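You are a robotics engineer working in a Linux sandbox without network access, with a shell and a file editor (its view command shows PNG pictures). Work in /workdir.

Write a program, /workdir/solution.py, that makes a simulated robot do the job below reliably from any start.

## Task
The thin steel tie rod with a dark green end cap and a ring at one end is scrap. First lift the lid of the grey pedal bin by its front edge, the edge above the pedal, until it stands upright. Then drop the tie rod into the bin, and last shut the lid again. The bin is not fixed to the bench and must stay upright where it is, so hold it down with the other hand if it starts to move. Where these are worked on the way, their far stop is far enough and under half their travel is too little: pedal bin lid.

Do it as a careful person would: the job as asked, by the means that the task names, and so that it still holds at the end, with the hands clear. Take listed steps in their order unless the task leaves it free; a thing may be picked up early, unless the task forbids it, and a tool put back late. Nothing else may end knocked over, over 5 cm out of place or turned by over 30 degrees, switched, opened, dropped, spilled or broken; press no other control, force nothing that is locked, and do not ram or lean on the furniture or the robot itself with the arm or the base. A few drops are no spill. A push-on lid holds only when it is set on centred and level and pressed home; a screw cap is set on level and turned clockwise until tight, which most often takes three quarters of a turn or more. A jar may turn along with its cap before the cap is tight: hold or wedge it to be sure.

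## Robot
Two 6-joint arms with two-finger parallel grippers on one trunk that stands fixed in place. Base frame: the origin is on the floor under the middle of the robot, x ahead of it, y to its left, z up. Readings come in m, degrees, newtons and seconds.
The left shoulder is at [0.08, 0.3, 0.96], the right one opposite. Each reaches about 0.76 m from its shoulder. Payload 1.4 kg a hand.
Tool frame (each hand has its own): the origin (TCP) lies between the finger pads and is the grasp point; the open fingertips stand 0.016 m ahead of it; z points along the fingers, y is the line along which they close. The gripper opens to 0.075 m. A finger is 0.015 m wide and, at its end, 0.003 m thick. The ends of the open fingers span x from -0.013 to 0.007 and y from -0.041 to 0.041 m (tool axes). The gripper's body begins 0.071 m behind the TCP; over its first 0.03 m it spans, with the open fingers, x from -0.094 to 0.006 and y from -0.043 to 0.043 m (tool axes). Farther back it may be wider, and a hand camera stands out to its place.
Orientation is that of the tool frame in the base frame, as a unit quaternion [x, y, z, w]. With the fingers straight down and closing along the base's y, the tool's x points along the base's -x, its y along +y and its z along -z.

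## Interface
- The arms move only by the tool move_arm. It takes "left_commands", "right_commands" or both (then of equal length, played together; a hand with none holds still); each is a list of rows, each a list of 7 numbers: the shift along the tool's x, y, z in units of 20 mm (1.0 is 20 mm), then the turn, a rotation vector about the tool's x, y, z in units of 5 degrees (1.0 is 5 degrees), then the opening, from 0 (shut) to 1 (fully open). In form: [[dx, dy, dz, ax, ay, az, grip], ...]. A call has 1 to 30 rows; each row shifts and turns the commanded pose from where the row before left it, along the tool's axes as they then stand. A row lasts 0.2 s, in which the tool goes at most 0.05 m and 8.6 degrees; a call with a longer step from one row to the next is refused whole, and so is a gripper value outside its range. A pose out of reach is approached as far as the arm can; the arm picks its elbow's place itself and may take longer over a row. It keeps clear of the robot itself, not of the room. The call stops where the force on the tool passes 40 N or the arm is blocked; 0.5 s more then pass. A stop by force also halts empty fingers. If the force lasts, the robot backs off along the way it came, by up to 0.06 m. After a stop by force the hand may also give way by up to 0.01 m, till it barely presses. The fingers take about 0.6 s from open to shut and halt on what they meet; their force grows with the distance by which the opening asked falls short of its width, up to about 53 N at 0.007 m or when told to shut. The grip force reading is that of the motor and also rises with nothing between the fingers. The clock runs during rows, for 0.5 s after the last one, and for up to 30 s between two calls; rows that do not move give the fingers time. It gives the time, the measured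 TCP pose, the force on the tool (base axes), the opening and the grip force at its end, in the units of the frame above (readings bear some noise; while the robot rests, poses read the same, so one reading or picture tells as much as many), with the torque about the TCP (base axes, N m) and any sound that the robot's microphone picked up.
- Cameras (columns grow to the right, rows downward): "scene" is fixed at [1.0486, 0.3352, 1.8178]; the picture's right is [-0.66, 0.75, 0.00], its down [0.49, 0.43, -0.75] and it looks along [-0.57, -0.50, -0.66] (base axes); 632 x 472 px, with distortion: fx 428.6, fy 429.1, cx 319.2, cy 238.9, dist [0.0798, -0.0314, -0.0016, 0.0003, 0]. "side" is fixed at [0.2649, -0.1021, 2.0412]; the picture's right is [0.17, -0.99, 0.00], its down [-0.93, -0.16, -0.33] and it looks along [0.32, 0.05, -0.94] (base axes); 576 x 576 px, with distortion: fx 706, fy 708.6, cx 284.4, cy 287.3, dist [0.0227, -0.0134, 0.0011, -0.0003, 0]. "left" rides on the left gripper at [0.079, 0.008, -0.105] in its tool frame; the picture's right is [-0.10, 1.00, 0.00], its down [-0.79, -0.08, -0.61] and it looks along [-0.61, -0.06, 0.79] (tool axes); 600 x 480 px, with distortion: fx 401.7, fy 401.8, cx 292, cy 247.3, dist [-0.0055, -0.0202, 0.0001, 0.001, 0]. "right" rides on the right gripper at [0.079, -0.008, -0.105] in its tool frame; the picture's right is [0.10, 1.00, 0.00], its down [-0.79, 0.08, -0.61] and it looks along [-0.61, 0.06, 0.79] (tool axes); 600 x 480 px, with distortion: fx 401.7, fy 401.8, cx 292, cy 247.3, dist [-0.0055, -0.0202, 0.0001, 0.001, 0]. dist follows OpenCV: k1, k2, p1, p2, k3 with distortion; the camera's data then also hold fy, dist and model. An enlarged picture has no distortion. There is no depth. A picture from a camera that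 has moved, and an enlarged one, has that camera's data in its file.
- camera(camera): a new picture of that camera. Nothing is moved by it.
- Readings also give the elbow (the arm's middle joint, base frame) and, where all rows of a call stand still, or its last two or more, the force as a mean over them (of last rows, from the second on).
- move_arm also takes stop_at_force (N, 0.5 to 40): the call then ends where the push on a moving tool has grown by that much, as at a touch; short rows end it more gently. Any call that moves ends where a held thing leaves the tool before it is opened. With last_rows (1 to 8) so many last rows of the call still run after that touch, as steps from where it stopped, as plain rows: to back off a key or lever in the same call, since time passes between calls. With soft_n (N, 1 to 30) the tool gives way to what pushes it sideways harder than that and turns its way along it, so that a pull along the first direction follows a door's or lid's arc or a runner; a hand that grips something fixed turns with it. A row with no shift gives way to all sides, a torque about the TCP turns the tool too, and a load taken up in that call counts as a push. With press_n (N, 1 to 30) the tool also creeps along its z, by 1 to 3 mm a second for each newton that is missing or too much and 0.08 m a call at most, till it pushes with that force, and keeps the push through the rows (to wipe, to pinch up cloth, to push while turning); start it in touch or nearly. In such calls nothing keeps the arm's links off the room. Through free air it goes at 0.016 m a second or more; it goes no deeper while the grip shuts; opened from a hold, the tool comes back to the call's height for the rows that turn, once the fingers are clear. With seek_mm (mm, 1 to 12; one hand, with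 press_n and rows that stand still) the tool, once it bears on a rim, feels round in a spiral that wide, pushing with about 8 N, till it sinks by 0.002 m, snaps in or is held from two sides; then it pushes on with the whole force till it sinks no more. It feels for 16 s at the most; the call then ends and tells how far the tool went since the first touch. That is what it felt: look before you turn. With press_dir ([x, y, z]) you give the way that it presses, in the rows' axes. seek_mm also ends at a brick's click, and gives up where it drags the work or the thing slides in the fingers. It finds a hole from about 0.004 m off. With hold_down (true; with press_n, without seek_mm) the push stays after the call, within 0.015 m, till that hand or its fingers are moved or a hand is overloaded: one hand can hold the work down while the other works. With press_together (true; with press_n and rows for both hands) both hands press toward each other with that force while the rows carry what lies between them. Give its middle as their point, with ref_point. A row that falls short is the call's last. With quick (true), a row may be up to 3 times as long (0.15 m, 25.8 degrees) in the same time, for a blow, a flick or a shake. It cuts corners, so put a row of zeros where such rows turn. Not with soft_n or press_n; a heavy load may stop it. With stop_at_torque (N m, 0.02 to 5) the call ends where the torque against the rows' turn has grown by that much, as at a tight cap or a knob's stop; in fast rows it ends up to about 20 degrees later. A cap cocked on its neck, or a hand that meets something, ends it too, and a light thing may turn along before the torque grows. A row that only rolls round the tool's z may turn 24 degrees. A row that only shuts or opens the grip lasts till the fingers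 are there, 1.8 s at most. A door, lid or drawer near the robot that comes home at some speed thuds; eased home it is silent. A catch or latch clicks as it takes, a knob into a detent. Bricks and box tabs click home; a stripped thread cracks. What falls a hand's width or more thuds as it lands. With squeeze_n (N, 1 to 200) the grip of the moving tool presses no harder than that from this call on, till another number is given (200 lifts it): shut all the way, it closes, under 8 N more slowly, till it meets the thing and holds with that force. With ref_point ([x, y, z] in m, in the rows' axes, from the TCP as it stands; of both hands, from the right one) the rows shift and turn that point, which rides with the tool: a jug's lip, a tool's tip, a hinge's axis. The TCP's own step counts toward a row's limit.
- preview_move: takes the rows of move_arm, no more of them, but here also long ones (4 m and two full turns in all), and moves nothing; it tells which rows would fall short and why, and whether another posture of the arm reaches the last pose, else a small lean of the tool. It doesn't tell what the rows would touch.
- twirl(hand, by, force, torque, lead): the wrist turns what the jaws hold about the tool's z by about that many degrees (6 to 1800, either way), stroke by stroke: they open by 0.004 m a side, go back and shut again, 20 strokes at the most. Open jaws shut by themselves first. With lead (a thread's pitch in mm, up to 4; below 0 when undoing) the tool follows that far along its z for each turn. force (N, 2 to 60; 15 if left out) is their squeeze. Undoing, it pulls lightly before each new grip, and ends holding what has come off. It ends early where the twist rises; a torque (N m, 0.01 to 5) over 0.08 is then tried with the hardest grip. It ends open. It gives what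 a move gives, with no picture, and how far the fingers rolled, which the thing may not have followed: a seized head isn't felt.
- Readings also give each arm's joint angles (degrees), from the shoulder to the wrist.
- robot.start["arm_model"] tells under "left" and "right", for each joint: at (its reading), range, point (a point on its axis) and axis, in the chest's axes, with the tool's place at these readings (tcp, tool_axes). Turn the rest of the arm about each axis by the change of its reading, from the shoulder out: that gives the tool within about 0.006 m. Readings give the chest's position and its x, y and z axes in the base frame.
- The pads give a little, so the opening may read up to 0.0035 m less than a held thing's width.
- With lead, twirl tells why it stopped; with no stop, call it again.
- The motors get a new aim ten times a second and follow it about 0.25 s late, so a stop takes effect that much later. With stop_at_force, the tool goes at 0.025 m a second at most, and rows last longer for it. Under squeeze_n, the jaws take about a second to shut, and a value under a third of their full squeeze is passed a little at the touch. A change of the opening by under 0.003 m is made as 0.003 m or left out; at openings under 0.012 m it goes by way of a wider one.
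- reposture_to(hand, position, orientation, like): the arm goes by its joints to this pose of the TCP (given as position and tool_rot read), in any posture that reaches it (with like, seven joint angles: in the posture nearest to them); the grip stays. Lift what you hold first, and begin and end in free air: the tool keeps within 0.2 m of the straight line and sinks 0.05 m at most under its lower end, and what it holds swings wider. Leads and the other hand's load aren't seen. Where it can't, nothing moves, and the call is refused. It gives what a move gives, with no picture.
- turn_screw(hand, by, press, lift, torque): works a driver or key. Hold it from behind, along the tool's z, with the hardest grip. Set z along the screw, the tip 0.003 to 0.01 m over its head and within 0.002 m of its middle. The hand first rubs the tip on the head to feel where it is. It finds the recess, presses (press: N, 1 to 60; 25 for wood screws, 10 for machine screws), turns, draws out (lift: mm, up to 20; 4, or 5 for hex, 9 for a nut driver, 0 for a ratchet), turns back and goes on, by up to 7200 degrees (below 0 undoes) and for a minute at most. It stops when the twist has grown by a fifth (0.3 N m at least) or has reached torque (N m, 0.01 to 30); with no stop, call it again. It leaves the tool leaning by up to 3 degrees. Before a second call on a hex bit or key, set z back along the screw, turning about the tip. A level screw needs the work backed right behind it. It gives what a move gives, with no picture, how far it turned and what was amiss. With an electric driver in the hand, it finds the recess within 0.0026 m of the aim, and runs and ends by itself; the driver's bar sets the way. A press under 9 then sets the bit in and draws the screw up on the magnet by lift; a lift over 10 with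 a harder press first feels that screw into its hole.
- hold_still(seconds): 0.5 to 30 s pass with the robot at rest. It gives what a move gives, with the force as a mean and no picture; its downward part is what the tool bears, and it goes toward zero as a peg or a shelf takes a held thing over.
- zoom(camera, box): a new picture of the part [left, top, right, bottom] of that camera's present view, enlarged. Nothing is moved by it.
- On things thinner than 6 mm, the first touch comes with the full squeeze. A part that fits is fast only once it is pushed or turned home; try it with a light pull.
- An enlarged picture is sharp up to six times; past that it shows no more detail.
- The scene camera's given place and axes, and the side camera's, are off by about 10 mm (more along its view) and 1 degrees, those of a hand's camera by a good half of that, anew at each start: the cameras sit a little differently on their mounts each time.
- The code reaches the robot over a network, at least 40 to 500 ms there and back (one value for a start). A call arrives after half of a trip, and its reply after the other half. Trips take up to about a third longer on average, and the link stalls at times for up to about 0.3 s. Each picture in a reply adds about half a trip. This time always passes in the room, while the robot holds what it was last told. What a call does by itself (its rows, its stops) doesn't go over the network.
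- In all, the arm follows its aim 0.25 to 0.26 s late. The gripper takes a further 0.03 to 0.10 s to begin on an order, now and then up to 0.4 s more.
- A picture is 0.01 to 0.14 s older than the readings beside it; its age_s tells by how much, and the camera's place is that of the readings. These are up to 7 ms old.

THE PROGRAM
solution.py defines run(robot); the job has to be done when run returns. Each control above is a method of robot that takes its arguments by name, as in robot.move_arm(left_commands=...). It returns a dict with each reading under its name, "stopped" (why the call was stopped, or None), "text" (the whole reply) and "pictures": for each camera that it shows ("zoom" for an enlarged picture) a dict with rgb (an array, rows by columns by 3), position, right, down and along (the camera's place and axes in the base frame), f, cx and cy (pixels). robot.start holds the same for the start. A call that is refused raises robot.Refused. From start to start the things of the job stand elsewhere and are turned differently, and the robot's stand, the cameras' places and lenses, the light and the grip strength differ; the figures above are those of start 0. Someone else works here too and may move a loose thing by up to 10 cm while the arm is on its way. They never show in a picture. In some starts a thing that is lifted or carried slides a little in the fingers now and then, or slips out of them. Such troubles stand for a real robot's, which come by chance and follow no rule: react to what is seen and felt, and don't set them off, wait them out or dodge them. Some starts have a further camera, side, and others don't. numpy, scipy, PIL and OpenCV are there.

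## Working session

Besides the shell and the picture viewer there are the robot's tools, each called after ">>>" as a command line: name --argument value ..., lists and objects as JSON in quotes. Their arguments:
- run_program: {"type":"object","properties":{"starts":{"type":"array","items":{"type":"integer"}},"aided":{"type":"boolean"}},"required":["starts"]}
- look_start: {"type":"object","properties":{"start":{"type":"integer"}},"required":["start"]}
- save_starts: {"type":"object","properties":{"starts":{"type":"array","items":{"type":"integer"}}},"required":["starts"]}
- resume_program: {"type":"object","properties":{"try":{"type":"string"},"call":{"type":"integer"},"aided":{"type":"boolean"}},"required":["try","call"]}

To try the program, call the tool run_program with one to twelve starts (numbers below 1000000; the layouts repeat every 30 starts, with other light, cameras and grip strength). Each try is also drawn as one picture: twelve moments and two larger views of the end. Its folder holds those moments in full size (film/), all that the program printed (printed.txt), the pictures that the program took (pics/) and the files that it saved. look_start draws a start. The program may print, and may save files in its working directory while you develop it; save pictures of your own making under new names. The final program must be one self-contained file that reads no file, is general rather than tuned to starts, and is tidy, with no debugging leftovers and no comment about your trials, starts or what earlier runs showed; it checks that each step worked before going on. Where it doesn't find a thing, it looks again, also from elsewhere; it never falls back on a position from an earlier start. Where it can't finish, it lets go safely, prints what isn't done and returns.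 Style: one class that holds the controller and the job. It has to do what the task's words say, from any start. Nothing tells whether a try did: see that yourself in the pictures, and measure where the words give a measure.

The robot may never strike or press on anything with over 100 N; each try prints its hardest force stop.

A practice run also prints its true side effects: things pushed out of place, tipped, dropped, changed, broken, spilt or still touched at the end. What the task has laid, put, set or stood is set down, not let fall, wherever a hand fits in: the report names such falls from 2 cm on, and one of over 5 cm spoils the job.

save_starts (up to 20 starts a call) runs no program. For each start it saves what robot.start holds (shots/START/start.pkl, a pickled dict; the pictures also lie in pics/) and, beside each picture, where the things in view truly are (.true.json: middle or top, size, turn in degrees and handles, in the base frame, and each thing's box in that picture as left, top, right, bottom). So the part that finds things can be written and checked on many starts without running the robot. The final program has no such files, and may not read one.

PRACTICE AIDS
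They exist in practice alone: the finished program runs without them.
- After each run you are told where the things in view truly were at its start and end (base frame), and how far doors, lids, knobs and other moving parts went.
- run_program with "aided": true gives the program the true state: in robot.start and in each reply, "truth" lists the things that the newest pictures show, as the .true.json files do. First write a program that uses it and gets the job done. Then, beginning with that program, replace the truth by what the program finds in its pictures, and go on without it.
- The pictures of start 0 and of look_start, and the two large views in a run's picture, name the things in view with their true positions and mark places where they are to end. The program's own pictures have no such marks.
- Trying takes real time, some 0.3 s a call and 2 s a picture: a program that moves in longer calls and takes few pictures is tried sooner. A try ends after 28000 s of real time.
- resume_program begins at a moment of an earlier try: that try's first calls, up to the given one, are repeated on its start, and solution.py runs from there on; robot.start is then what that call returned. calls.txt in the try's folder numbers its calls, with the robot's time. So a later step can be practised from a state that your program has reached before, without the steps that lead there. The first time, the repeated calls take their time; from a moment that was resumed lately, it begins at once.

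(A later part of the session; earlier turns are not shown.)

```bash
cd /workdir && cat src/models.py
```

```text
USUAL_BENCH = 0.75
# The bin, in a frame at the middle of its foot, with y toward the pedal and z up.
BIN_RADIUS, BIN_HEIGHT = 0.126, 0.3455
HINGE = np.array([0, -0.125, 0.349])
TAB = np.array([0, 0.1385, 0.352])
BODY = lathed([(0.1225, 0.002), (0.1225, 0.344)])
FOOT = lathed([(0.1228, 0.001), (0.1228, 0.023)])
LID = lathed([(0.1236, 0.346), (0.1256, 0.349), (0.1256, 0.3552), (0.119, 0.3615), (0.11, 0.37), (0.098, 0.3746),
              (0.082, 0.3786), (0.055, 0.3825), (0.02, 0.3835)])
TAB_PLATE = slab(0.0367, 0.11, 0.1454, 0.35, 0.3544, 0.0108)
PEDAL = slab(0.0461, 0.1258, 0.1754, 0.037, 0.043, 0.0115)
HINGE_BLOCK = slab(0.0387, -0.1295, -0.115, 0.324, 0.3567, 0.002)
BAND_FOOT, BAND_TOP, FOOT_TOP = circle(0.1229, 0.3358), circle(0.1232, BIN_HEIGHT), circle(0.1226, 0.023)

# One open finger in the tool frame: its outline as the hand's camera sees it, and its solid.
FINGER_EDGE = np.array([[5, 59, -47], [5, 55.4, -37.5], [5, 50.7, -26.5], [5, 45.3, -13], [5, 42.2, 3], [4.5, 40.4, 14.5],
                        [4, 39.8, 16], [3.5, 37.5, 14.8], [-1, 37.5, 14.4], [-5.3, 37.5, 13.2], [-8.5, 37.5, 10.3],
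                        [-17.2, 37.5, 0.8], [-23.4, 37.5, -9.9], [-29.1, 37.5, -20]]) / 1000
FINGER = convex(np.array([[7, 36, 18], [7, 43, 18], [-9, 36, 18], [7, 36, -72], [7, 68, -72], [-94, 36, -72],
                          [-94, 60, -72]]) / 1000)
FULL_OPENING = 0.075


def lid_place(bin_place, angle):
    axes = turn([1, 0, 0], angle)
    return bin_place @ pose(HINGE - axes @ HINGE, axes)


def bin_parts(place, angle, round_only=False):
    lid = lid_place(place, angle)
    parts = [("body", BODY, place), ("foot", FOOT, place), ("lid", LID, lid),
             ("band", BAND_FOOT, place), ("rim", BAND_TOP, place), ("skirt", FOOT_TOP, place)]
    fittings = [("tab", TAB_PLATE, lid), ("pedal", PEDAL, place), ("hinge", HINGE_BLOCK, place)]
    return parts if round_only else parts + fittings


def finger_parts(tool, opening):
    shut = pose([0, (opening - FULL_OPENING) / 2, 0])
    return [(name, FINGER_EDGE, tool @ pose(axes=np.diag([1, side, 1])) @ shut) for name, side in zip(HANDS, (-1, 1))]


def upright(place):
    """The same place with its lean taken out."""
    return pose(place[:3, 3], turn([0, 0, 1], heading(place)))


def heading(place):
    return np.degrees(np.arctan2(place[1, 0] - place[0, 1], place[0, 0] + place[1, 1]))


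def search_bin(view):
    """Where a shut bin stands within the arms' range, in a picture of the whole scene, or None."""
    field = edge_field(view, 2)
    grid = np.arange(-0.07, 0.0701, 0.007)
    shifts = np.stack(np.meshgrid(grid, grid, np.arange(-0.12, 0.121, 0.03)), -1).reshape(-1, 1, 3)
    leads = []
    for x in np.arange(0.35, 0.9, 0.14):
        for y in np.arange(-0.56, 0.6, 0.14):
            edges = outline(view, bin_parts(pose([x, y, USUAL_BENCH]), 0, True), 8)
            if len(edges["points"]) > 30:
                score = field_score(view, field, edges["points"] + shifts, edges["normals"]) / (len(edges["points"]) + 20)
                leads.append((score.max(), np.array([x, y, USUAL_BENCH]) + shifts[score.argmax(), 0]))
    best, best_score = None, 0.5
    for _, foot in sorted(leads, key=lambda lead: -lead[0])[:6]:
        place, _, seen = fit(view, lambda place, _: bin_parts(place, 0, True), pose(foot), foot + [0, 0, 0.2],
                             [0.015, 0.015, 0.02, 1, 1, 0, 0], tries=1)
        rgb = sample(view["rgb"], project(view, carry(place, circle(0.08, 0.372, 24)))[0][None])[0].astype(float)
        is_grey = np.median(np.ptp(rgb, axis=1) / (rgb.max(axis=1) + 1)) < 0.25 and np.median(rgb) > 60
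        if is_grey and seen.get("all", 0) > best_score:
            best, best_score = place, seen["all"]
    return best


def support(view, parts, names):
    """For points on the outline of the named parts: how well each lies on an edge, less what chance gives."""
    edges = outline(view, parts, 3)
    edges = {key: value[np.isin(edges["names"], names)] for key, value in edges.items()}
    return match_edges(view, edges, 2)[1] - 0.3 if len(edges["names"]) else np.zeros(0)


def fit_shut_bin(view, place):
    """The place and heading of the shut bin that stands at about that place, or None if the picture isn't clear."""
    if place is None:
        return None
    middle = carry(place, [0, 0, 0.2])
    place = fit(view, lambda place, _: bin_parts(place, 0, True), place, middle, [0.008, 0.008, 0.008, 1, 1, 0, 0])[0]
    turned = [place @ pose(axes=turn([0, 0, 1], angle)) for angle in range(0, 360, 3)]
    scores = [support(view, bin_parts(place, 0), ["tab", "pedal", "hinge"]) for place in turned]
    scores = [score.sum() / (len(score) + 30) for score in scores]
    place, _, seen = fit(view, lambda place, _: bin_parts(place, 0), turned[np.argmax(scores)], middle,
                         [0.004, 0.004, 0.004, 0.7, 0.7, 3, 0])
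    return place if max(scores) > 0.15 and seen.get("all", 0) > 0.55 else None


def fit_bin_and_lid(view, place, angles):
    """How well the bin shows near that place with its lid near one of the angles, its place, and the lid's angle."""
    angle = max(angles, key=lambda angle: support(view, bin_parts(place, angle), ["lid", "tab", "rim", "band"]).sum())
    place, change, seen = fit(view, lambda place, more: bin_parts(place, angle + more), place, place[:3, 3],
                              [0.01, 0.01, 0.001, 0.5, 0.5, 2, 2])
    return min(seen.get("all", 0), seen.get("lid", 0)), place, angle + change


def tab_pose(side, slant, back=0.0, inward=0.0, up=0.0, dip=0):
    """The tool at one end of the lid's tab, in the bin's frame: fingers along the hinge, one over and one under it."""
    axes = pointing([side * np.cos(np.radians(slant)), -np.sin(np.radians(slant))], dip, -90 * side)
    return pose([-side * (0.035 + back - 0.001 * min(slant, 0)), TAB[1] - inward, TAB[2] + up], axes)


# The tie rod, in a frame at the middle of its cap, with x toward its tip. The cap slides along it.
CAP_RADIUS, CAP_TRAVEL = 0.014, 80
CAP = convex(lathed([(0.0115, -0.0155), (0.0142, -0.0112), (0.0138, 0.0128), (0.0128, 0.0145), (0.0113, 0.0155)],
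                    24)[0][:, ::-1])
SHAFT = convex(lathed([(0.0017, -0.018), (0.0017, 0.1)], 12)[0][:, ::-1])
RING, EYE = (circle(radius, 0, 32) - [0.031, 0, 0] for radius in (0.0136, 0.0103))
ROD_BALLS = np.array([[-0.035, 0, 0, 0.014], [0, 0, 0, 0.018], [0.095, 0, 0, 0.006]])


def rod_parts(place, slide):
    """The rod with its cap slid so many millimetres away from the ring."""
    steel = place @ pose([-slide / 1000, 0, 0])
    return [("cap", CAP, place), ("shaft", SHAFT, steel), ("ring", RING, steel), ("eye", EYE, steel)]


def cap_lookout(grip):
    """The tool's pose in the rod's frame, turned as for that grip, from which its camera has the cap well in view."""
    return pose(axes=grip[:3, :3]) @ pose([-0.02, 0, -0.07])


def dark_green(view, points):
    """From 0 to 1, how much the picture has the cap's colour at these points, given in rows and columns."""
    pixels, depth = project(view, points)
    red, green, blue = sample(view["rgb"], pixels).astype(np.float32).transpose(2, 0, 1)
    hue = np.clip((np.minimum(green, blue) - red) / (green + red + 20) / 0.12 - 0.1, 0, 1)
    return hue * np.clip((135 - green) / 35, 0, 1) * (within(view, pixels) & (depth > 0.02))


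def cap_spots(view, bench):
    """Points on the bench where a dark green spot of the cap's size shows, the clearest first."""
    grid = np.stack(np.meshgrid(np.arange(0.15, 1, 0.002), np.arange(-0.8, 0.8, 0.002), [bench + CAP_RADIUS]), -1)[:, :, 0]
    likeness = dark_green(view, grid)
    contrast = cv2.GaussianBlur(likeness, (0, 0), 4) - 1.5 * cv2.GaussianBlur(likeness, (0, 0), 16)
    peaks = (contrast > 0.15) & (contrast == cv2.dilate(contrast, np.ones((21, 21), np.uint8)))
    return grid[peaks][np.argsort(-contrast[peaks])]


def fit_rod(view, spot):
    """The rod whose cap shows at about that spot in a close picture: its place, its cap's slide, what was seen."""
    eye = view["pose"][:3, 3]
    pixels_per_mm = view["lens"][0, 0] / project(view, spot)[1] / 1000
    field = edge_field(view, 2 * pixels_per_mm)

    def score(guess):
        edges = outline(view, rod_parts(*guess), 4 * pixels_per_mm)
        return field_score(view, field, edges["points"][None], edges["normals"])[0] if len(edges["points"]) else 0

    places = [pose(spot, turn([0, 0, 1], angle)) for angle in range(0, 360, 5)]
    place, slide = max(product(places, range(0, CAP_TRAVEL + 1, 16)), key=score)
    places = [place @ pose(axes=turn([1, 0, 0], roll)) for roll in range(-75, 91, 15)]
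    place, slide = max(product(places, [slide]), key=score)
    places = [pose(farther * unit(spot - eye)) @ place for farther in (0, 0.04, -0.04)]
    fits = [fit(view, lambda place, more: rod_parts(place, slide + more), place, place[:3, 3],
                [0.006, 0.006, 0.012, 2, 3, 4, 5]) for place in places]
    place, change, seen = max(fits, key=lambda result: result[2].get("all", 0))
    ray = place[:3, 3] - eye
    return pose(eye + ray * (spot - eye)[2] / ray[2], upright(place)[:3, :3]), slide + change, seen


def cap_likeness(view, spot):
    """How much greener the picture is at the spot than round it."""
    inside, around = (dark_green(view, spot + circle(radius, 0)[None]).mean() for radius in (0.008, 0.032))
    return inside - 2 * around


def search_rod(view, near, radius):
    """The place of the rod's cap within that radius, with x along the longer bare end of the shaft, or None."""
    spots = sorted(cap_spots(view, near[2] - CAP_RADIUS), key=lambda spot: np.linalg.norm(spot - near))
    for spot in [spot for spot in spots if np.linalg.norm(spot - near) < radius and cap_likeness(view, spot) > 0.45][:3]:
        place, slide, seen = fit_rod(view, spot)
        has_shape = min(seen.get("cap", 0), seen.get("shaft", 0)) > 0.45 and seen["all"] > 0.58
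        if has_shape and cap_likeness(view, place[:3, 3]) > 0.58:
            return place @ pose(axes=turn([0, 0, 1], 180 * (slide > CAP_TRAVEL / 2)))
    return None
```

```bash
cd /workdir && cat src/arm.py
```

```text
# Balls that cover the gripper's body and its camera (tool frame; x, y, z, radius), and those of one shut finger.
HAND_BALLS = np.array([[-0.044, -0.048, -0.088, 0.027], [-0.044, 0.048, -0.088, 0.027], [-0.07, 0, -0.088, 0.03],
                       [-0.018, 0, -0.088, 0.03], [-0.044, 0, -0.13, 0.04], [0.079, 0, -0.105, 0.016],
                       [0.04, 0, -0.115, 0.016]])
FINGER_BALLS = np.array([[-2, -3, 8, 9], [-9, -5, -15, 17], [-25, -2, -48, 30]]) / 1000
FOREARM_RADIUS = 0.04
LEAST_BEND = 14


def make_arm(start, hand):
    """The arm's joints in the base frame, with limits that keep it off its stops and short of full stretch."""
    model = start["arm_model"][hand]
    joints = [index for index, (low, high) in enumerate(model["range"]) if high > low]
    at, limits, points, axes = (np.array(model[key], float)[joints] for key in ("at", "range", "point", "axis"))
    chest = pose(start["chest position"], np.transpose(start["chest axes"]))
    limits += [5, -5]
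    bend = np.degrees(np.arccos(unit(points[2] - points[1]) @ unit(points[3] - points[2])))
    limits[2, 0] = at[2] - bend + LEAST_BEND
    tool = pose(model["tcp"], Rotation.from_matrix(np.transpose(model["tool_axes"])).as_matrix())
    return {"joints": joints, "at": at, "low": limits[:, 0], "high": limits[:, 1], "points": carry(chest, points),
            "axes": unit(axes) @ chest[:3, :3].T, "tool": chest @ tool}


def posture(arm, angles):
    """For rows of joint angles: the tool's poses, and the joints' points and axes."""
    turns = np.radians(angles - arm["at"])[..., None] * arm["axes"]
    turns = Rotation.from_rotvec(turns.reshape(-1, 3)).as_matrix().reshape(turns.shape + (3,))
    links = np.tile(np.eye(4), turns.shape[:2] + (1, 1))
    links[..., :3, :3] = turns
    links[..., :3, 3] = arm["points"] - np.einsum("njab,jb->nja", turns, arm["points"])
    for joint in range(1, len(arm["at"])):
        links[:, joint] = links[:, joint - 1] @ links[:, joint]
    points, axes = (np.einsum("njab,jb->nja", links[..., :3, :3], arm[key]) for key in ("points", "axes"))
    return links[:, -1] @ arm["tool"], points + links[..., :3, 3], axes


def solve(arm, goals, seed=None):
    """The joint angles that come nearest to each pose of the tool, and by how much they miss it."""
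    angles = np.tile((arm["low"] + arm["high"]) / 2 if seed is None else seed, (len(goals), 1))
    for _ in range(40):
        tools, points, axes = posture(arm, angles)
        twist = Rotation.from_matrix(goals[:, :3, :3] @ tools[:, :3, :3].transpose(0, 2, 1)).as_rotvec()
        error = np.c_[goals[:, :3, 3] - tools[:, :3, 3], 0.2 * twist][..., None]
        slopes = np.concatenate([np.cross(axes, tools[:, None, :3, 3] - points), 0.2 * axes], axis=2)
        for _ in range(2):
            step = np.linalg.solve(slopes @ slopes.transpose(0, 2, 1) + 1e-4 * np.eye(6), slopes @ error)[..., 0]
            slopes[np.where(step < 0, angles <= arm["low"], angles >= arm["high"])] = 0
        step *= 20 / np.maximum(np.abs(step).max(axis=1, keepdims=True), np.radians(20))
        angles = np.clip(angles + step, arm["low"], arm["high"])
    return angles, np.linalg.norm(error, axis=(1, 2))


def between(start, end):
    return np.linspace(start, end, int(np.abs(end - start).max() / 4) + 2)[1:]


def find_route(arm, start, end, is_free):
    """Rows of joint angles that lead from start to end through free postures only, or None."""
    if is_free(between(start, end)).all():
        return between(start, end)
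    random = np.random.default_rng(0)
    stops = np.linspace(start, end, 1500) + random.normal(size=(1500, 6)) * random.uniform(5, 30, (1500, 1))
    stops = np.clip(stops, arm["low"], arm["high"])
    stops = np.vstack([start, end, stops[is_free(stops)]])
    costs = cdist(stops, stops) ** 1.5
    for _ in range(200):
        onward, chain = dijkstra(costs, indices=1, return_predecessors=True)[1], [0]
        while onward[chain[-1]] >= 0:
            chain.append(onward[chain[-1]])
        if chain[-1] != 1:
            break
        blocked = [(a, b) for a, b in zip(chain, chain[1:]) if not is_free(between(stops[a], stops[b])).all()]
        for a, b in blocked:
            costs[a, b] = costs[b, a] = 0
        if not blocked:
            legs = []
            while len(chain) > 1:
                skip = max(k for k in range(1, len(chain)) if is_free(between(stops[chain[0]], stops[chain[k]])).all())
                legs.append(between(stops[chain[0]], stops[chain[skip]]))
                chain = chain[skip:]
            return np.vstack(legs)
    return None


def other_hand(hand):
    return HANDS[1 - HANDS.index(hand)]


def hand_balls(opening):
    finger = FINGER_BALLS + [0, opening / 2, 0, 0]
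    return np.vstack([HAND_BALLS, finger, finger * [1, -1, 1, 1]])


def extent(balls):
    """For rows of balls: how high above the floor they stay, how far short of the wall ahead, how far off the trunk."""
    x, z, radius = balls[..., 0], balls[..., 2], balls[..., 3]
    return np.c_[(z - radius).min(axis=1), 1 - (x + radius).max(axis=1), (x - radius)[:, 5:].min(axis=1)]


def gap(points, solid, place):
    """How far the points at least are from the solid; below zero inside it."""
    planes = solid[1] @ np.linalg.inv(place)
    return (points @ planes[:, :3].T + planes[:, 3]).max(axis=-1)


def pointing(direction, pitch, roll=0):
    """Tool axes with the fingers along the direction's heading and pitched down, the camera below unless rolled."""
    yaw = np.degrees(np.arctan2(direction[1], direction[0]))
    return turn([0, 0, 1], yaw) @ turn([0, 1, 0], 90 + pitch) @ turn([0, 0, 1], roll)
```

```bash
cd /workdir && sed -n 1,310p src/job.py
```

```text
UPRIGHT, SHUT = 93, -1.5
LID_STAGES = (45, 60, 76)
ROD_GRIP_AT, ROD_OPENING, EMPTY = 0.045, 0.034, 0.0007
GRIP_RANGE = 0.65
TRIES = 6


class Job:
    """Drives both arms and does the job. A step that goes wrong raises RuntimeError and is tried again."""

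    def __init__(self, robot):
        self.robot, self.reading, self.heard, self.tried = robot, robot.start, "", 0
        self.cameras = [name for name in robot.start["pictures"] if name not in HANDS]
        self.arms = {hand: make_arm(robot.start, hand) for hand in HANDS}
        self.aim = {hand: self.read_tool(hand) for hand in HANDS}
        self.home = dict(self.aim)
        self.opening = {hand: FULL_OPENING for hand in HANDS}
        self.errors = {hand: (np.eye(4), np.eye(4)) for hand in HANDS}
        self.mounts = {hand: self.fit_mount(hand, robot.start["pictures"][hand]) for hand in HANDS}
        self.bin, self.bin_seen_by, self.bin_slides, self.steady_hand = None, {}, False, None
        self.lid, self.lid_hand, self.tab_grip = 0.0, None, None
        self.rod, self.rod_hand, self.rod_grip, self.rod_left_over_bin = None, None, None, False

    # Readings

    def read_tool(self, hand):
        return pose(self.reading[hand + "_position"], Rotation.from_quat(self.reading[hand + "_tool_rot"]).as_matrix())

    def tool(self, hand):
        """Where the tool is, with the known error of its reading taken out."""
        shift, twist = self.errors[hand]
        return shift @ self.read_tool(hand) @ twist

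    def as_read(self, hand, poses):
        shift, twist = self.errors[hand]
        return np.linalg.inv(shift) @ np.asarray(poses) @ np.linalg.inv(twist)

    def anchor(self, hand, read, true):
        """Take it that the tool is at the true pose when it reads that pose."""
        self.errors[hand] = pose(true[:3, 3] - read[:3, 3]), pose(axes=read[:3, :3].T @ true[:3, :3])

    def angles(self, hand):
        return np.array(self.reading[hand + "_joint angles"])[self.arms[hand]["joints"]]

    def width(self, hand):
        return self.reading[hand + "_grip_width"]

    def shoulder(self, hand):
        return self.arms[hand]["points"][1]

    def free_hands(self):
        return [hand for hand in HANDS if hand not in (self.lid_hand, self.rod_hand)]

    # Room to move

    def balls(self, hand, angles, opening=None):
        """For rows of joint angles: balls (x, y, z, radius) that cover the forearm, the hand and what it holds."""
        shift, twist = self.errors[hand]
        tools, joints, _ = posture(self.arms[hand], angles)
        own = hand_balls(self.opening[hand] if opening is None else opening)
        if hand == self.rod_hand:
            own = np.vstack([own, np.c_[carry(np.linalg.inv(self.rod_grip), ROD_BALLS[:, :3]), ROD_BALLS[:, 3]]])
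        forearm = np.hstack([np.linspace(joints[:, 2], joints[:, 3], 6, axis=1), joints[:, 4:]])
        carried = np.array([carry(tool, own[:, :3]) for tool in tools @ twist])
        radii = np.r_[np.full(forearm.shape[1], FOREARM_RADIUS), own[:, 3]]
        return np.dstack([np.hstack([forearm, carried]) + shift[:3, 3], np.tile(radii, (len(angles), 1))])

    def balls_now(self, hand):
        return self.balls(hand, self.angles(hand)[None])[0]

    def bin_solids(self):
        parts = [] if self.bin is None else bin_parts(self.bin, self.lid)
        return [(shape, place) for name, shape, place in parts if name in ("body", "lid", "tab", "pedal")]

    def clearance(self, hand, balls):
        """For rows of the arm's balls: how far they stay from the bin and from the other arm."""
        other = self.balls_now(other_hand(hand))
        gaps = [(np.linalg.norm(balls[:, :, None, :3] - other[:, :3], axis=3) - other[:, 3]).min(axis=2)]
        gaps += [gap(balls[..., :3], shape, place) for shape, place in self.bin_solids()]
        return (np.min(gaps, axis=0) - balls[..., 3]).min(axis=1)

    def room(self, hand, poses, enough, opening=None):
        """The clearance at each pose of the tool, up to enough; less with a nearly straight elbow, -1 out of reach."""
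        angles, miss = solve(self.arms[hand], self.as_read(hand, poses))
        stretch = 0.00002 * np.maximum(self.arms[hand]["low"][2] + 30 - angles[:, 2], 0) ** 2
        clearance = self.clearance(hand, self.balls(hand, angles, opening))
        return np.where(miss < 0.001, np.minimum(clearance, enough) - stretch, -1)

    # Motion

    def send(self, hand, aims, step=0.03, **options):
        """Command the hand through these poses, given as it reads them and drawn in to its reach."""
        angles, miss = solve(self.arms[hand], np.asarray(aims), self.angles(hand))
        if miss.max() > 0.03:
            raise RuntimeError(f"the {hand} hand can't reach that far")
        rows, last, grip = [], self.aim[hand], self.opening[hand] / FULL_OPENING
        for aim in np.where(miss[:, None, None] < 0.001, aims, posture(self.arms[hand], angles)[0]):
            shift = aim[:3, 3] - last[:3, 3]
            twist = Rotation.from_matrix(last[:3, :3].T @ aim[:3, :3]).as_rotvec(degrees=True)
            count = int(max(np.linalg.norm(shift) / step, np.linalg.norm(twist) / 6)) + 1
            for done in range(count):
                axes = last[:3, :3] @ Rotation.from_rotvec(twist * done / count, degrees=True).as_matrix()
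                rows.append(np.r_[shift @ axes / count / 0.02, twist / count / 5, grip].tolist())
            last = aim
        for first in range(0, len(rows), 30):
            self.reading = self.robot.move_arm(**{hand + "_commands": rows[first:first + 30]}, **options)
            self.heard += str(self.reading.get("heard", ""))
            if self.reading["stopped"]:
                self.aim[hand] = self.read_tool(hand)
                raise RuntimeError(f"the {hand} hand was stopped: {self.reading['stopped']}")
        self.aim[hand] = last

    def set_opening(self, hand, opening, **options):
        self.opening[hand] = opening
        self.send(hand, [self.aim[hand]], **options)

    def shift_to(self, hand, goal, step=0.01):
        """Go straight to a pose nearby, keeping the lead that the command has over the soft arm."""
        lead = self.aim[hand][:3, 3] - self.read_tool(hand)[:3, 3]
        self.send(hand, [pose(lead) @ self.as_read(hand, goal)], step)

    def settle(self, hand, goal):
        for _ in range(3):
            self.shift_to(hand, goal)
            if np.linalg.norm(self.tool(hand)[:3, 3] - goal[:3, 3]) < 0.002:
                break

    def press(self, hand, force, **options):
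        """Creep straight down until the hand bears on something with that force."""
        self.send(hand, [self.aim[hand]] * 20, press_n=force, press_dir=(-self.tool(hand)[2, :3]).tolist(), **options)

    def lift_off(self, hand):
        """Rise from a press, which has moved the command by an unknown way."""
        self.send(hand, [pose([0, 0, 0.08]) @ self.aim[hand]], 0.012)
        self.aim[hand] = self.read_tool(hand)

    def back_off(self, hand):
        self.send(hand, [self.aim[hand] @ pose([0, 0, -0.06])], 0.015)

    def way_to(self, hand, goal):
        """A short way to a pose that keeps clear of the bin and the other arm, no lower and no farther out; or None."""
        arm, wanted = self.arms[hand], self.as_read(hand, goal)
        ends = np.vstack([solve(arm, self.aim[hand][None], self.angles(hand))[0], solve(arm, wanted[None])[0]])
        end_balls = self.balls(hand, ends)
        end_room, bounds = self.clearance(hand, end_balls), np.minimum(extent(end_balls).min(axis=0) - 0.02, [2, 2, 0.12])

        def is_free(angles):
            balls = self.balls(hand, angles)
            away = np.linalg.norm((balls[:, None] - end_balls)[..., :3], axis=3).mean(axis=2)
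            needed = np.minimum((end_room - 0.008 + 0.2 * away).min(axis=1), 0.055)
            return (self.clearance(hand, balls) > needed) & (extent(balls) > bounds).all(axis=1)

        route = find_route(arm, *ends, is_free)
        return None if route is None else [*posture(arm, route)[0][:-1], wanted]

    def travel(self, hand, goal):
        way = self.way_to(hand, goal)
        if way is None:
            raise RuntimeError(f"the {hand} hand has no clear way")
        self.send(hand, way)

    def go_home(self, hand):
        """Bring the open hand back to where it began, or to the nearest place beside that which leaves it room."""
        self.errors[hand], self.opening[hand] = (np.eye(4), np.eye(4)), FULL_OPENING
        aside = np.array([-0.03, 0.04 * np.sign(self.shoulder(hand)[1]), 0.03])
        homes = np.array([pose(count * aside) @ self.home[hand] for count in range(5)])
        for home in homes[self.room(hand, homes, 0.06) > 0.05]:
            way = self.way_to(hand, home)
            if way is not None:
                self.send(hand, way)
                break

    # Pictures

    def fit_mount(self, hand, picture):
        """How well the fingers show in the hand's picture, and the correction of its camera's place that they give."""
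        view, tool = make_view(picture), self.read_tool(hand)
        place, _, seen = fit(view, lambda place, _: finger_parts(place, self.width(hand)), tool, view["pose"][:3, 3],
                             [0.006, 0.006, 0.006, 0.6, 0.6, 0.6, 0])
        return seen.get("all", 0), np.linalg.inv(view["pose"]) @ tool @ np.linalg.inv(place) @ view["pose"]

    def hand_view(self, hand):
        picture = self.robot.camera(camera=hand)["pictures"][hand]
        if self.mounts[hand][0] < 0.8:
            self.mounts[hand] = max(self.mounts[hand], self.fit_mount(hand, picture), key=lambda mount: mount[0])
        view = make_view(picture, self.mounts[hand][1])
        view["pose"] = self.tool(hand) @ np.linalg.inv(self.read_tool(hand)) @ view["pose"]
        view["masks"] = [(FINGER, place) for _, _, place in finger_parts(self.tool(hand), self.width(hand))]
        return view

    def viewpoint(self, tool):
        """That pose at a step's first try, and one a little beside it, new each time, at the further ones."""
        return tool @ pose(turn([0, 0, 1], 140 * self.tried) @ [0.012, 0, -0.008] * (self.tried > 0))

    def fixed_view(self, camera):
        return make_view(self.robot.camera(camera=camera)["pictures"][camera])

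    def close_up(self, camera, spot, radius):
        """An enlarged view of the surroundings of a spot by a fixed camera, with the arms masked out."""
        whole = make_view(self.robot.start["pictures"][camera])
        middle, depth = project(whole, spot)
        size = np.array(whole["rgb"].shape[1::-1])
        half = min(radius * whole["lens"][0, 0] / depth, size.min() / 2)
        middle = np.clip(middle, half, size - half)
        box = np.r_[middle - half, middle + half].astype(int).tolist()
        view = make_view(self.robot.zoom(camera=camera, box=box)["pictures"]["zoom"])
        view["balls"] = np.vstack([self.balls_now(hand) for hand in HANDS]) + [0, 0, 0, 0.01]
        return view

    # The bin

    def find_bin(self):
        """Find the shut bin with the fixed cameras; failing that, draw the hands up and look with theirs as well."""
        places = self.spot_bin()
        if not places:
            for hand in HANDS:
                self.travel(hand, pose(self.shoulder(hand) + [0.17, 0, 0.08], pointing([0.5, -self.shoulder(hand)[1]], 50)))
            views = [self.hand_view(hand) for hand in HANDS]
            places = self.spot_bin() or [fit_shut_bin(view, search_bin(view)) for view in views]
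        middles = [place @ pose([0, 0, 0.2]) for place in places if place is not None]
        if not middles:
            raise RuntimeError("the bin wasn't found")
        self.bin, self.lid = upright(np.mean(middles, axis=0)) @ pose([0, 0, -0.2]), 0.0

    def spot_bin(self):
        """The places of the shut bin by the fixed cameras that show it."""
        self.bin_seen_by = {}
        for camera in self.cameras:
            place = search_bin(self.fixed_view(camera))
            if place is not None:
                place = fit_shut_bin(self.close_up(camera, carry(place, [0, 0, 0.2]), 0.26), place)
            if place is not None:
                self.bin_seen_by[camera] = place
        return list(self.bin_seen_by.values())

    def measure_bin(self, angles):
        """The lid's angle, near one of these, and whether the bin has moved; None if no fixed camera shows that."""
        best = 0.55, None, None
        for camera, before in self.bin_seen_by.items():
            view = self.close_up(camera, carry(lid_place(before, np.mean(angles) / 2), [0, 0, 0.3]), 0.36)
            trust, place, angle = fit_bin_and_lid(view, before, angles)
            if trust > best[0]:
                best = trust, angle, np.linalg.inv(before) @ place
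            if trust > 0.72:
                break
        _, angle, change = best
        if angle is None:
            return None
        corners = np.array([[0, 0, 0], TAB, HINGE])
        has_moved = np.linalg.norm(carry(change, corners) - corners, axis=1).max() > 0.018
        if has_moved:
            self.bin_seen_by = {camera: before @ upright(change) for camera, before in self.bin_seen_by.items()}
            self.bin = self.bin @ upright(change)
        return angle, has_moved

    def survey_bin(self):
        """With no hand on the bin: see where it stands and how far its lid is open."""
        measured = self.measure_bin(range(0, 96, 2))
        if measured is None and self.bin_seen_by:
            for hand in self.free_hands():
                self.go_home(hand)
            measured = self.measure_bin(range(0, 96, 2))
        if measured is not None:
            self.lid = measured[0] if measured[0] > 3 else 0.0
        elif self.lid < 3:
            self.find_bin()

    def sight_bin(self, hand, centre, shift, tilt, parts):
        """Correct the hand's pose by where its camera shows the bin, and tell whether those parts of it showed.

        The hand's error is expected to be about that shift, and that tilt round the centre."""
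        place, _, seen = fit(self.hand_view(hand), lambda place, _: bin_parts(place, self.lid), self.bin, centre,
                             [shift] * 3 + [tilt] * 3 + [0], tries=8)
        correction = self.bin @ np.linalg.inv(place)
        is_clear = seen.get("all", 0) > 0.55 and np.mean([seen.get(part, 0) for part in parts]) > 0.45
        if not is_clear or np.linalg.norm(carry(correction, centre) - centre) > 3.5 * shift:
            return False
        self.anchor(hand, self.read_tool(hand), correction @ self.tool(hand))
        return True

    def hold_bin(self):
        """Lay the other hand's shut fingers across the front of the rim and keep pressing down."""
        hand = other_hand(self.lid_hand)
        if hand in (self.steady_hand, self.rod_hand):
            return
        spots = [spot for spot in circle(BIN_RADIUS - 0.02, BIN_HEIGHT + 0.045, 24) if spot[1] > 0]
        poses = np.array([pose(spot, pointing(-spot, pitch)) for spot, pitch in product(spots, (25, 10))])
        room = self.room(hand, self.bin @ poses, 0.02, 0)
        best = np.argmax(room + 0.1 * poses[:, 1, 3])
        if room[best] < 0.005:
            raise RuntimeError("the bin slides, and the other hand has no room to hold it")
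        self.opening[hand] = 0
        self.travel(hand, self.bin @ poses[best])
        self.steady_hand = hand
        self.press(hand, 8, hold_down=True)

    def release_bin(self):
        hand, self.steady_hand = self.steady_hand, None
        if hand:
            self.lift_off(hand)
            self.go_home(hand)

    # The lid

    def plan_tab_grip(self, hands, sides):
        """The hand, the end of the tab and the slant of the fingers with which the lid's whole way is within reach."""
        options = []
        for hand, side, slant in product(hands, sides, (8, 4, 0, -3)):
            arc = [lid_place(self.bin, angle) @ tab_pose(side, slant) for angle in np.linspace(0, UPRIGHT, 10)]
            options.append((solve(self.arms[hand], self.as_read(hand, arc))[1].max(), hand, side, slant))
```

```bash
cd /workdir && sed -n 311,620p src/job.py
```

```text
        miss, *choice = min(options, key=lambda option: max(option[0], 0.001))
        if miss > 0.025:
            raise RuntimeError("no hand can take the lid all the way")
        return choice

    def sight_tab(self, hand, shift, tilt):
        if not self.sight_bin(hand, carry(lid_place(self.bin, self.lid), TAB), shift, tilt, ("lid", "tab")):
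            raise RuntimeError("the lid's front edge isn't where it was expected")

    def take_tab(self):
        """Come up to the lid's front edge in looks that get closer, and pinch its tab."""
        hand, side, _ = self.plan_tab_grip(self.free_hands(), (1, -1))
        lookouts = [lid_place(self.bin, self.lid) @ tab_pose(side, slant, back, 0.06, 0.07, 10)
                    for back, slant in product((0.16, 0.13, 0.1), (20, 10, 0))]
        self.opening[hand] = FULL_OPENING
        self.travel(hand, self.viewpoint(lookouts[np.argmax(self.room(hand, lookouts, 0.05))]))
        measured = self.measure_bin([self.lid])
        if measured is not None and measured[1]:
            raise RuntimeError("the bin has been moved")
        self.sight_tab(hand, 0.02, 2.5)
        # The arm's own reading places the bin better than a far camera does.
        shift, twist = self.errors[hand]
        self.bin, self.errors[hand] = np.linalg.inv(shift) @ self.bin, (np.eye(4), twist)

        lid = lid_place(self.bin, self.lid)
        self.travel(hand, self.viewpoint(lid @ tab_pose(side, 8, 0.07, 0, 0.04, 8)))
        self.sight_tab(hand, 0.007, 1.5)
        self.lid_hand, self.tab_grip = hand, tab_pose(side, self.plan_tab_grip([hand], [side])[2])
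        self.settle(hand, self.viewpoint(lid @ self.tab_grip @ pose([0, 0, -0.04])))
        self.sight_tab(hand, 0.004, 1.2)
        self.settle(hand, lid @ self.tab_grip @ pose([0, 0, -0.02]))
        self.settle(hand, lid @ self.tab_grip)
        self.set_opening(hand, 0, squeeze_n=15)
        self.anchor(hand, self.aim[hand], lid @ self.tab_grip)
        self.check_tab()

    def has_tab(self):
        return self.lid_hand is not None and 0.002 < self.width(self.lid_hand) < 0.009

    def check_tab(self):
        if not self.has_tab():
            raise RuntimeError("the lid's tab isn't between the fingers")

    def release_lid(self):
        self.release_bin()
        hand, self.lid_hand = self.lid_hand, None
        if hand:
            self.set_opening(hand, FULL_OPENING)
            self.back_off(hand)

    def swing_lid(self, goal):
        """Lead the lid round its hinge to that angle, gently at the end, and give the angle that it truly has."""
        hand = self.lid_hand
        self.check_tab()
        angles = goal + (self.lid - goal) * np.linspace(1, 0, int(abs(goal - self.lid) / 2) + 4)[1:] ** 1.3
        self.send(hand, self.as_read(hand, [lid_place(self.bin, angle) @ self.tab_grip for angle in angles]))
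        self.lid = goal
        self.check_tab()
        angle, has_moved = self.measure_bin(np.clip(goal + np.arange(-10, 9, 2), 0, 94)) or (goal, False)
        if has_moved:
            self.bin_slides, self.lid = True, angle
            self.anchor(hand, self.aim[hand], lid_place(self.bin, angle) @ self.tab_grip)
        return angle

    def move_lid(self, goal):
        """Swing the lid in stages; once the bin has moved, the other hand holds it down while the rim is free."""
        if self.lid_hand is None:
            self.take_tab()
        low, high = sorted((self.lid, goal))
        stages = sorted((stage for stage in LID_STAGES if low + 3 < stage < high - 3), reverse=bool(goal < self.lid))
        for stage in stages + [goal]:
            if self.bin_slides and min(stage, self.lid) > LID_STAGES[0] - 8:
                self.hold_bin()
            else:
                self.release_bin()
            angle = self.swing_lid(stage)
        if abs(goal - angle) > 4:
            angle = self.swing_lid(self.lid + np.clip(0.7 * (goal - angle), -6, 6))
        self.release_bin()
        return angle

    # The rod

    def spot_rod(self):
        """The rod's place by the fixed cameras, or None."""
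        for camera, bin_seen in self.bin_seen_by.items():
            as_seen = bin_seen @ np.linalg.inv(self.bin)
            for spot in cap_spots(self.fixed_view(camera), bin_seen[2, 3])[:2]:
                view = self.close_up(camera, spot, 0.13)
                view["masks"] = [(shape, as_seen @ place) for shape, place in self.bin_solids()]
                place = search_rod(view, spot, 0.03)
                if place is not None:
                    return pose(self.bin[:3, 3] - bin_seen[:3, 3]) @ place
        return None

    def look_over(self, hand, spot):
        """Hold the hand's camera over a spot on the bench; gives the rod's place if it shows there, else None."""
        poses = [pose(spot, turn([0, 0, 1], yaw) @ pointing(spot - self.shoulder(hand), pitch)) @ pose([0.05, aside, -0.17])
                 for aside, yaw, pitch in product((0, 0.05, -0.05), (0, 25, -25), (70, 60, 50))]
        room = self.room(hand, poses, 0.06, FULL_OPENING)
        self.opening[hand] = FULL_OPENING
        way = self.way_to(hand, self.viewpoint(poses[np.argmax(room)])) if room.max() > 0.025 else None
        if way is None:
            return None
        self.send(hand, way)
        self.sight_bin(hand, self.tool(hand)[:3, 3], 0.012, 3, ("body", "foot", "pedal"))
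        return search_rod(self.hand_view(hand), spot, 0.25)

    def scan_for_rod(self):
        """Look with a free hand where the rod last lay and all round the bin; gives its place or None."""
        spots = [] if self.rod is None else [self.rod[:3, 3]]
        spots += [carry(self.bin, turn([0, 0, 1], angle) @ [0, distance, CAP_RADIUS])
                  for distance, angle in [(0.27, 0), (0.47, 0)] + [(0.27, angle) for angle in (50, -50, 110, -110, 180)]]
        for hand in self.free_hands():
            for spot in spots:
                is_near = np.linalg.norm((spot - self.shoulder(hand))[:2]) < GRIP_RANGE
                place = self.look_over(hand, spot) if is_near else None
                if place is not None:
                    return place
            self.go_home(hand)
        return None

    def plan_rod_grip(self, hand, rod):
        """The tool's pose in the rod's frame for a pinch on the bare shaft, fingertips on the bench; None if no room."""
        grips, costs = [], []
        for yaw, tilt, lean, more in product((0, 180), range(-10, 41, 10), range(-30, 31, 10), (0, 0.015, 0.03)):
            axes = turn([1, 0, 0], lean) @ turn([0, 0, 1], yaw) @ pointing([1, 0], 90 - tilt)
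            lowest = min(axes[2] @ [0.004, side * 0.3 * ROD_OPENING, 0.016] for side in (-1, 1))
            depth = (CAP_RADIUS + 0.001 + lowest) / -axes[2, 2]
            grips.append(pose([ROD_GRIP_AT + more, 0, 0] + depth * axes[:, 2], axes))
            costs.append(0.0001 * abs(tilt - 20) + 0.0005 * abs(lean) + 0.2 * more)
        lookouts = [cap_lookout(grip) for grip in grips]
        room = np.minimum(*(self.room(hand, rod @ poses, 0.02, ROD_OPENING) for poses in (grips, lookouts)))
        best = np.argmax(room - costs)
        return grips[best] if room[best] > 0.002 else None

    def plan_drop(self, hand, grip):
        """The pose at which the held rod hangs well inside the bin's mouth, the hand clear of the rim; or None."""
        middle = carry(self.bin, [0, 0, BIN_HEIGHT])
        way = unit((middle - self.shoulder(hand)) * [1, 1, 0])
        choices = product(np.arange(-0.02, 0.07, 0.01), np.arange(0.1, 0.175, 0.01), (-20, -10, 0, 15), (0, 40, -40))
        poses = np.array([pose(middle - short * way + [0, 0, height], pointing(way, pitch, roll))
                          for short, height, pitch, roll in choices])
        rods = np.array([carry(tool @ np.linalg.inv(grip), ROD_BALLS[:, :3]) for tool in poses])
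        inside = BIN_RADIUS - np.linalg.norm((rods - middle)[..., :2], axis=2).max(axis=1)
        room = self.room(hand, poses, 0.035, FULL_OPENING)
        best = np.argmax(2 * room + inside - 0.05 * poses[:, 2, 3] - 0.01 * np.abs(poses[:, 2, 1]))
        return poses[best] if room[best] > 0.012 and inside[best] > 0.025 else None

    def choose_rod_hand(self, rod):
        """The hand that can both take the rod and bring it over the bin; the one at the lid only if need be."""
        for hand in sorted(HANDS, key=lambda hand: hand == self.lid_hand):
            grip = self.plan_rod_grip(hand, rod)
            if grip is not None and self.plan_drop(hand, grip) is not None:
                return hand
        raise RuntimeError("no hand can take the rod where it lies")

    def sight_rod(self, hand):
        """Shift the rod's place to where the hand's camera shows its cap now."""
        shifts = cap_spots(self.hand_view(hand), self.rod[2, 3] - CAP_RADIUS) - self.rod[:3, 3]
        shifts = shifts[np.linalg.norm(shifts, axis=1) < 0.03]
        if not len(shifts):
            raise RuntimeError("the rod isn't where it was")
        self.rod = pose(shifts[0]) @ self.rod

    def pick_rod(self, hand):
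        """Come down on the rod in looks that get closer, feel for the bench, pinch the shaft and lift it."""
        rod = self.look_over(hand, self.rod[:3, 3])
        grip = None if rod is None else self.plan_rod_grip(hand, rod)
        if grip is None:
            raise RuntimeError("the rod doesn't lie where the hand can take it")
        self.rod, self.opening[hand] = rod, ROD_OPENING
        self.travel(hand, self.rod @ cap_lookout(grip))
        self.sight_rod(hand)
        self.settle(hand, pose([0, 0, 0.026]) @ self.rod @ grip)
        self.press(hand, 3)
        self.set_opening(hand, 0, squeeze_n=200)
        self.rod_hand, self.rod_grip = hand, grip
        self.lift_off(hand)
        self.check_rod()

    def check_rod(self):
        if self.width(self.rod_hand) < EMPTY:
            raise RuntimeError("the rod isn't between the fingers")

    def drop_rod(self):
        """Raise the rod beside the bin, swing it over the mouth and let it fall."""
        hand, here = self.rod_hand, self.tool(self.rod_hand)[:3, 3]
        drop = self.plan_drop(hand, self.rod_grip)
        if drop is None:
            raise RuntimeError("the hand with the rod doesn't reach over the bin")
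        raised = pose([*here[:2], drop[2, 3]], pointing(here - self.shoulder(hand), 10))
        for goal in [raised, drop] if self.room(hand, [raised], 0.04)[0] > 0.02 else [drop]:
            self.travel(hand, goal)
            self.check_rod()
        self.shift_to(hand, drop)
        self.check_rod()
        self.heard = ""
        self.set_opening(hand, FULL_OPENING)
        self.send(hand, [self.aim[hand]] * 3)
        self.set_opening(hand, 0)
        if self.width(hand) > EMPTY:
            raise RuntimeError("the rod still hangs in the fingers")

    def withdraw(self):
        """Take empty hands up and away, noting whether the rod left them over the bin."""
        if self.rod_hand and self.width(self.rod_hand) < EMPTY:
            self.rod_left_over_bin = np.linalg.norm((self.tool(self.rod_hand) - self.bin)[:2, 3]) < BIN_RADIUS
            self.rod_hand = None
        for hand in self.free_hands():
            if self.bin is not None and self.tool(hand)[2, 3] < self.bin[2, 3] + 0.06:
                self.back_off(hand)
            self.go_home(hand)

    def put_rod_back(self):
        hand = self.rod_hand
        if hand:
            self.travel(hand, self.rod @ self.rod_grip @ pose([0, 0, -0.06]))
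            self.shift_to(hand, self.rod @ self.rod_grip @ pose([0, 0, -0.004]))
            self.set_opening(hand, ROD_OPENING)
            self.rod_hand = None
            self.withdraw()

    # The steps

    def open_lid(self):
        if self.lid < UPRIGHT - 6 and self.move_lid(UPRIGHT) < UPRIGHT - 6:
            raise RuntimeError("the lid doesn't stand upright")

    def discard_rod(self):
        if self.rod_hand is None:
            rod = self.spot_rod()
            rod = self.scan_for_rod() if rod is None else rod
            if rod is None and self.rod_left_over_bin:
                return
            if rod is None:
                raise RuntimeError("the rod wasn't found")
            self.rod, self.rod_left_over_bin = rod, False
            hand = self.choose_rod_hand(rod)
            if hand == self.lid_hand:
                self.release_lid()
            self.pick_rod(hand)
        if not self.has_tab():
            self.leave_lid()
            self.open_lid()
        self.drop_rod()
        self.withdraw()
        if "thud" not in self.heard or self.spot_rod() is not None:
            raise RuntimeError("the rod may have missed the bin")

    def shut_lid(self):
        if self.lid > 0:
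            self.move_lid(SHUT)
        self.release_lid()
        self.withdraw()
        self.survey_bin()
        if self.lid > 0:
            raise RuntimeError("the lid isn't shut")

    def leave_lid(self):
        self.release_lid()
        self.survey_bin()

    def attempt(self, step, recover=None):
        """Whether the step worked within a few tries; recover runs before each further try."""
        for self.tried in range(TRIES):
            try:
                if self.tried and recover:
                    recover()
                step()
                return True
            except (RuntimeError, self.robot.Refused) as trouble:
                print(f"{step.__name__}: {trouble}")
        return False

    def run(self):
        opened = self.attempt(self.find_bin) and self.attempt(self.open_lid, self.leave_lid)
        dropped = opened and self.attempt(self.discard_rod, self.withdraw)
        if not dropped:
            self.attempt(self.withdraw)
            self.attempt(self.put_rod_back)
        shut = self.bin is not None and self.attempt(self.shut_lid, self.leave_lid)
        if not shut:
            self.attempt(self.release_lid)
            self.attempt(self.withdraw)
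        undone = [name for name, done in (("lift the lid", opened), ("drop the tie rod into the bin", dropped),
                                          ("shut the lid", shut)) if not done]
        print("Not done: " + "; ".join(undone) if undone else "The tie rod is in the bin and the lid is shut.")


def run(robot):
    Job(robot).run()
```

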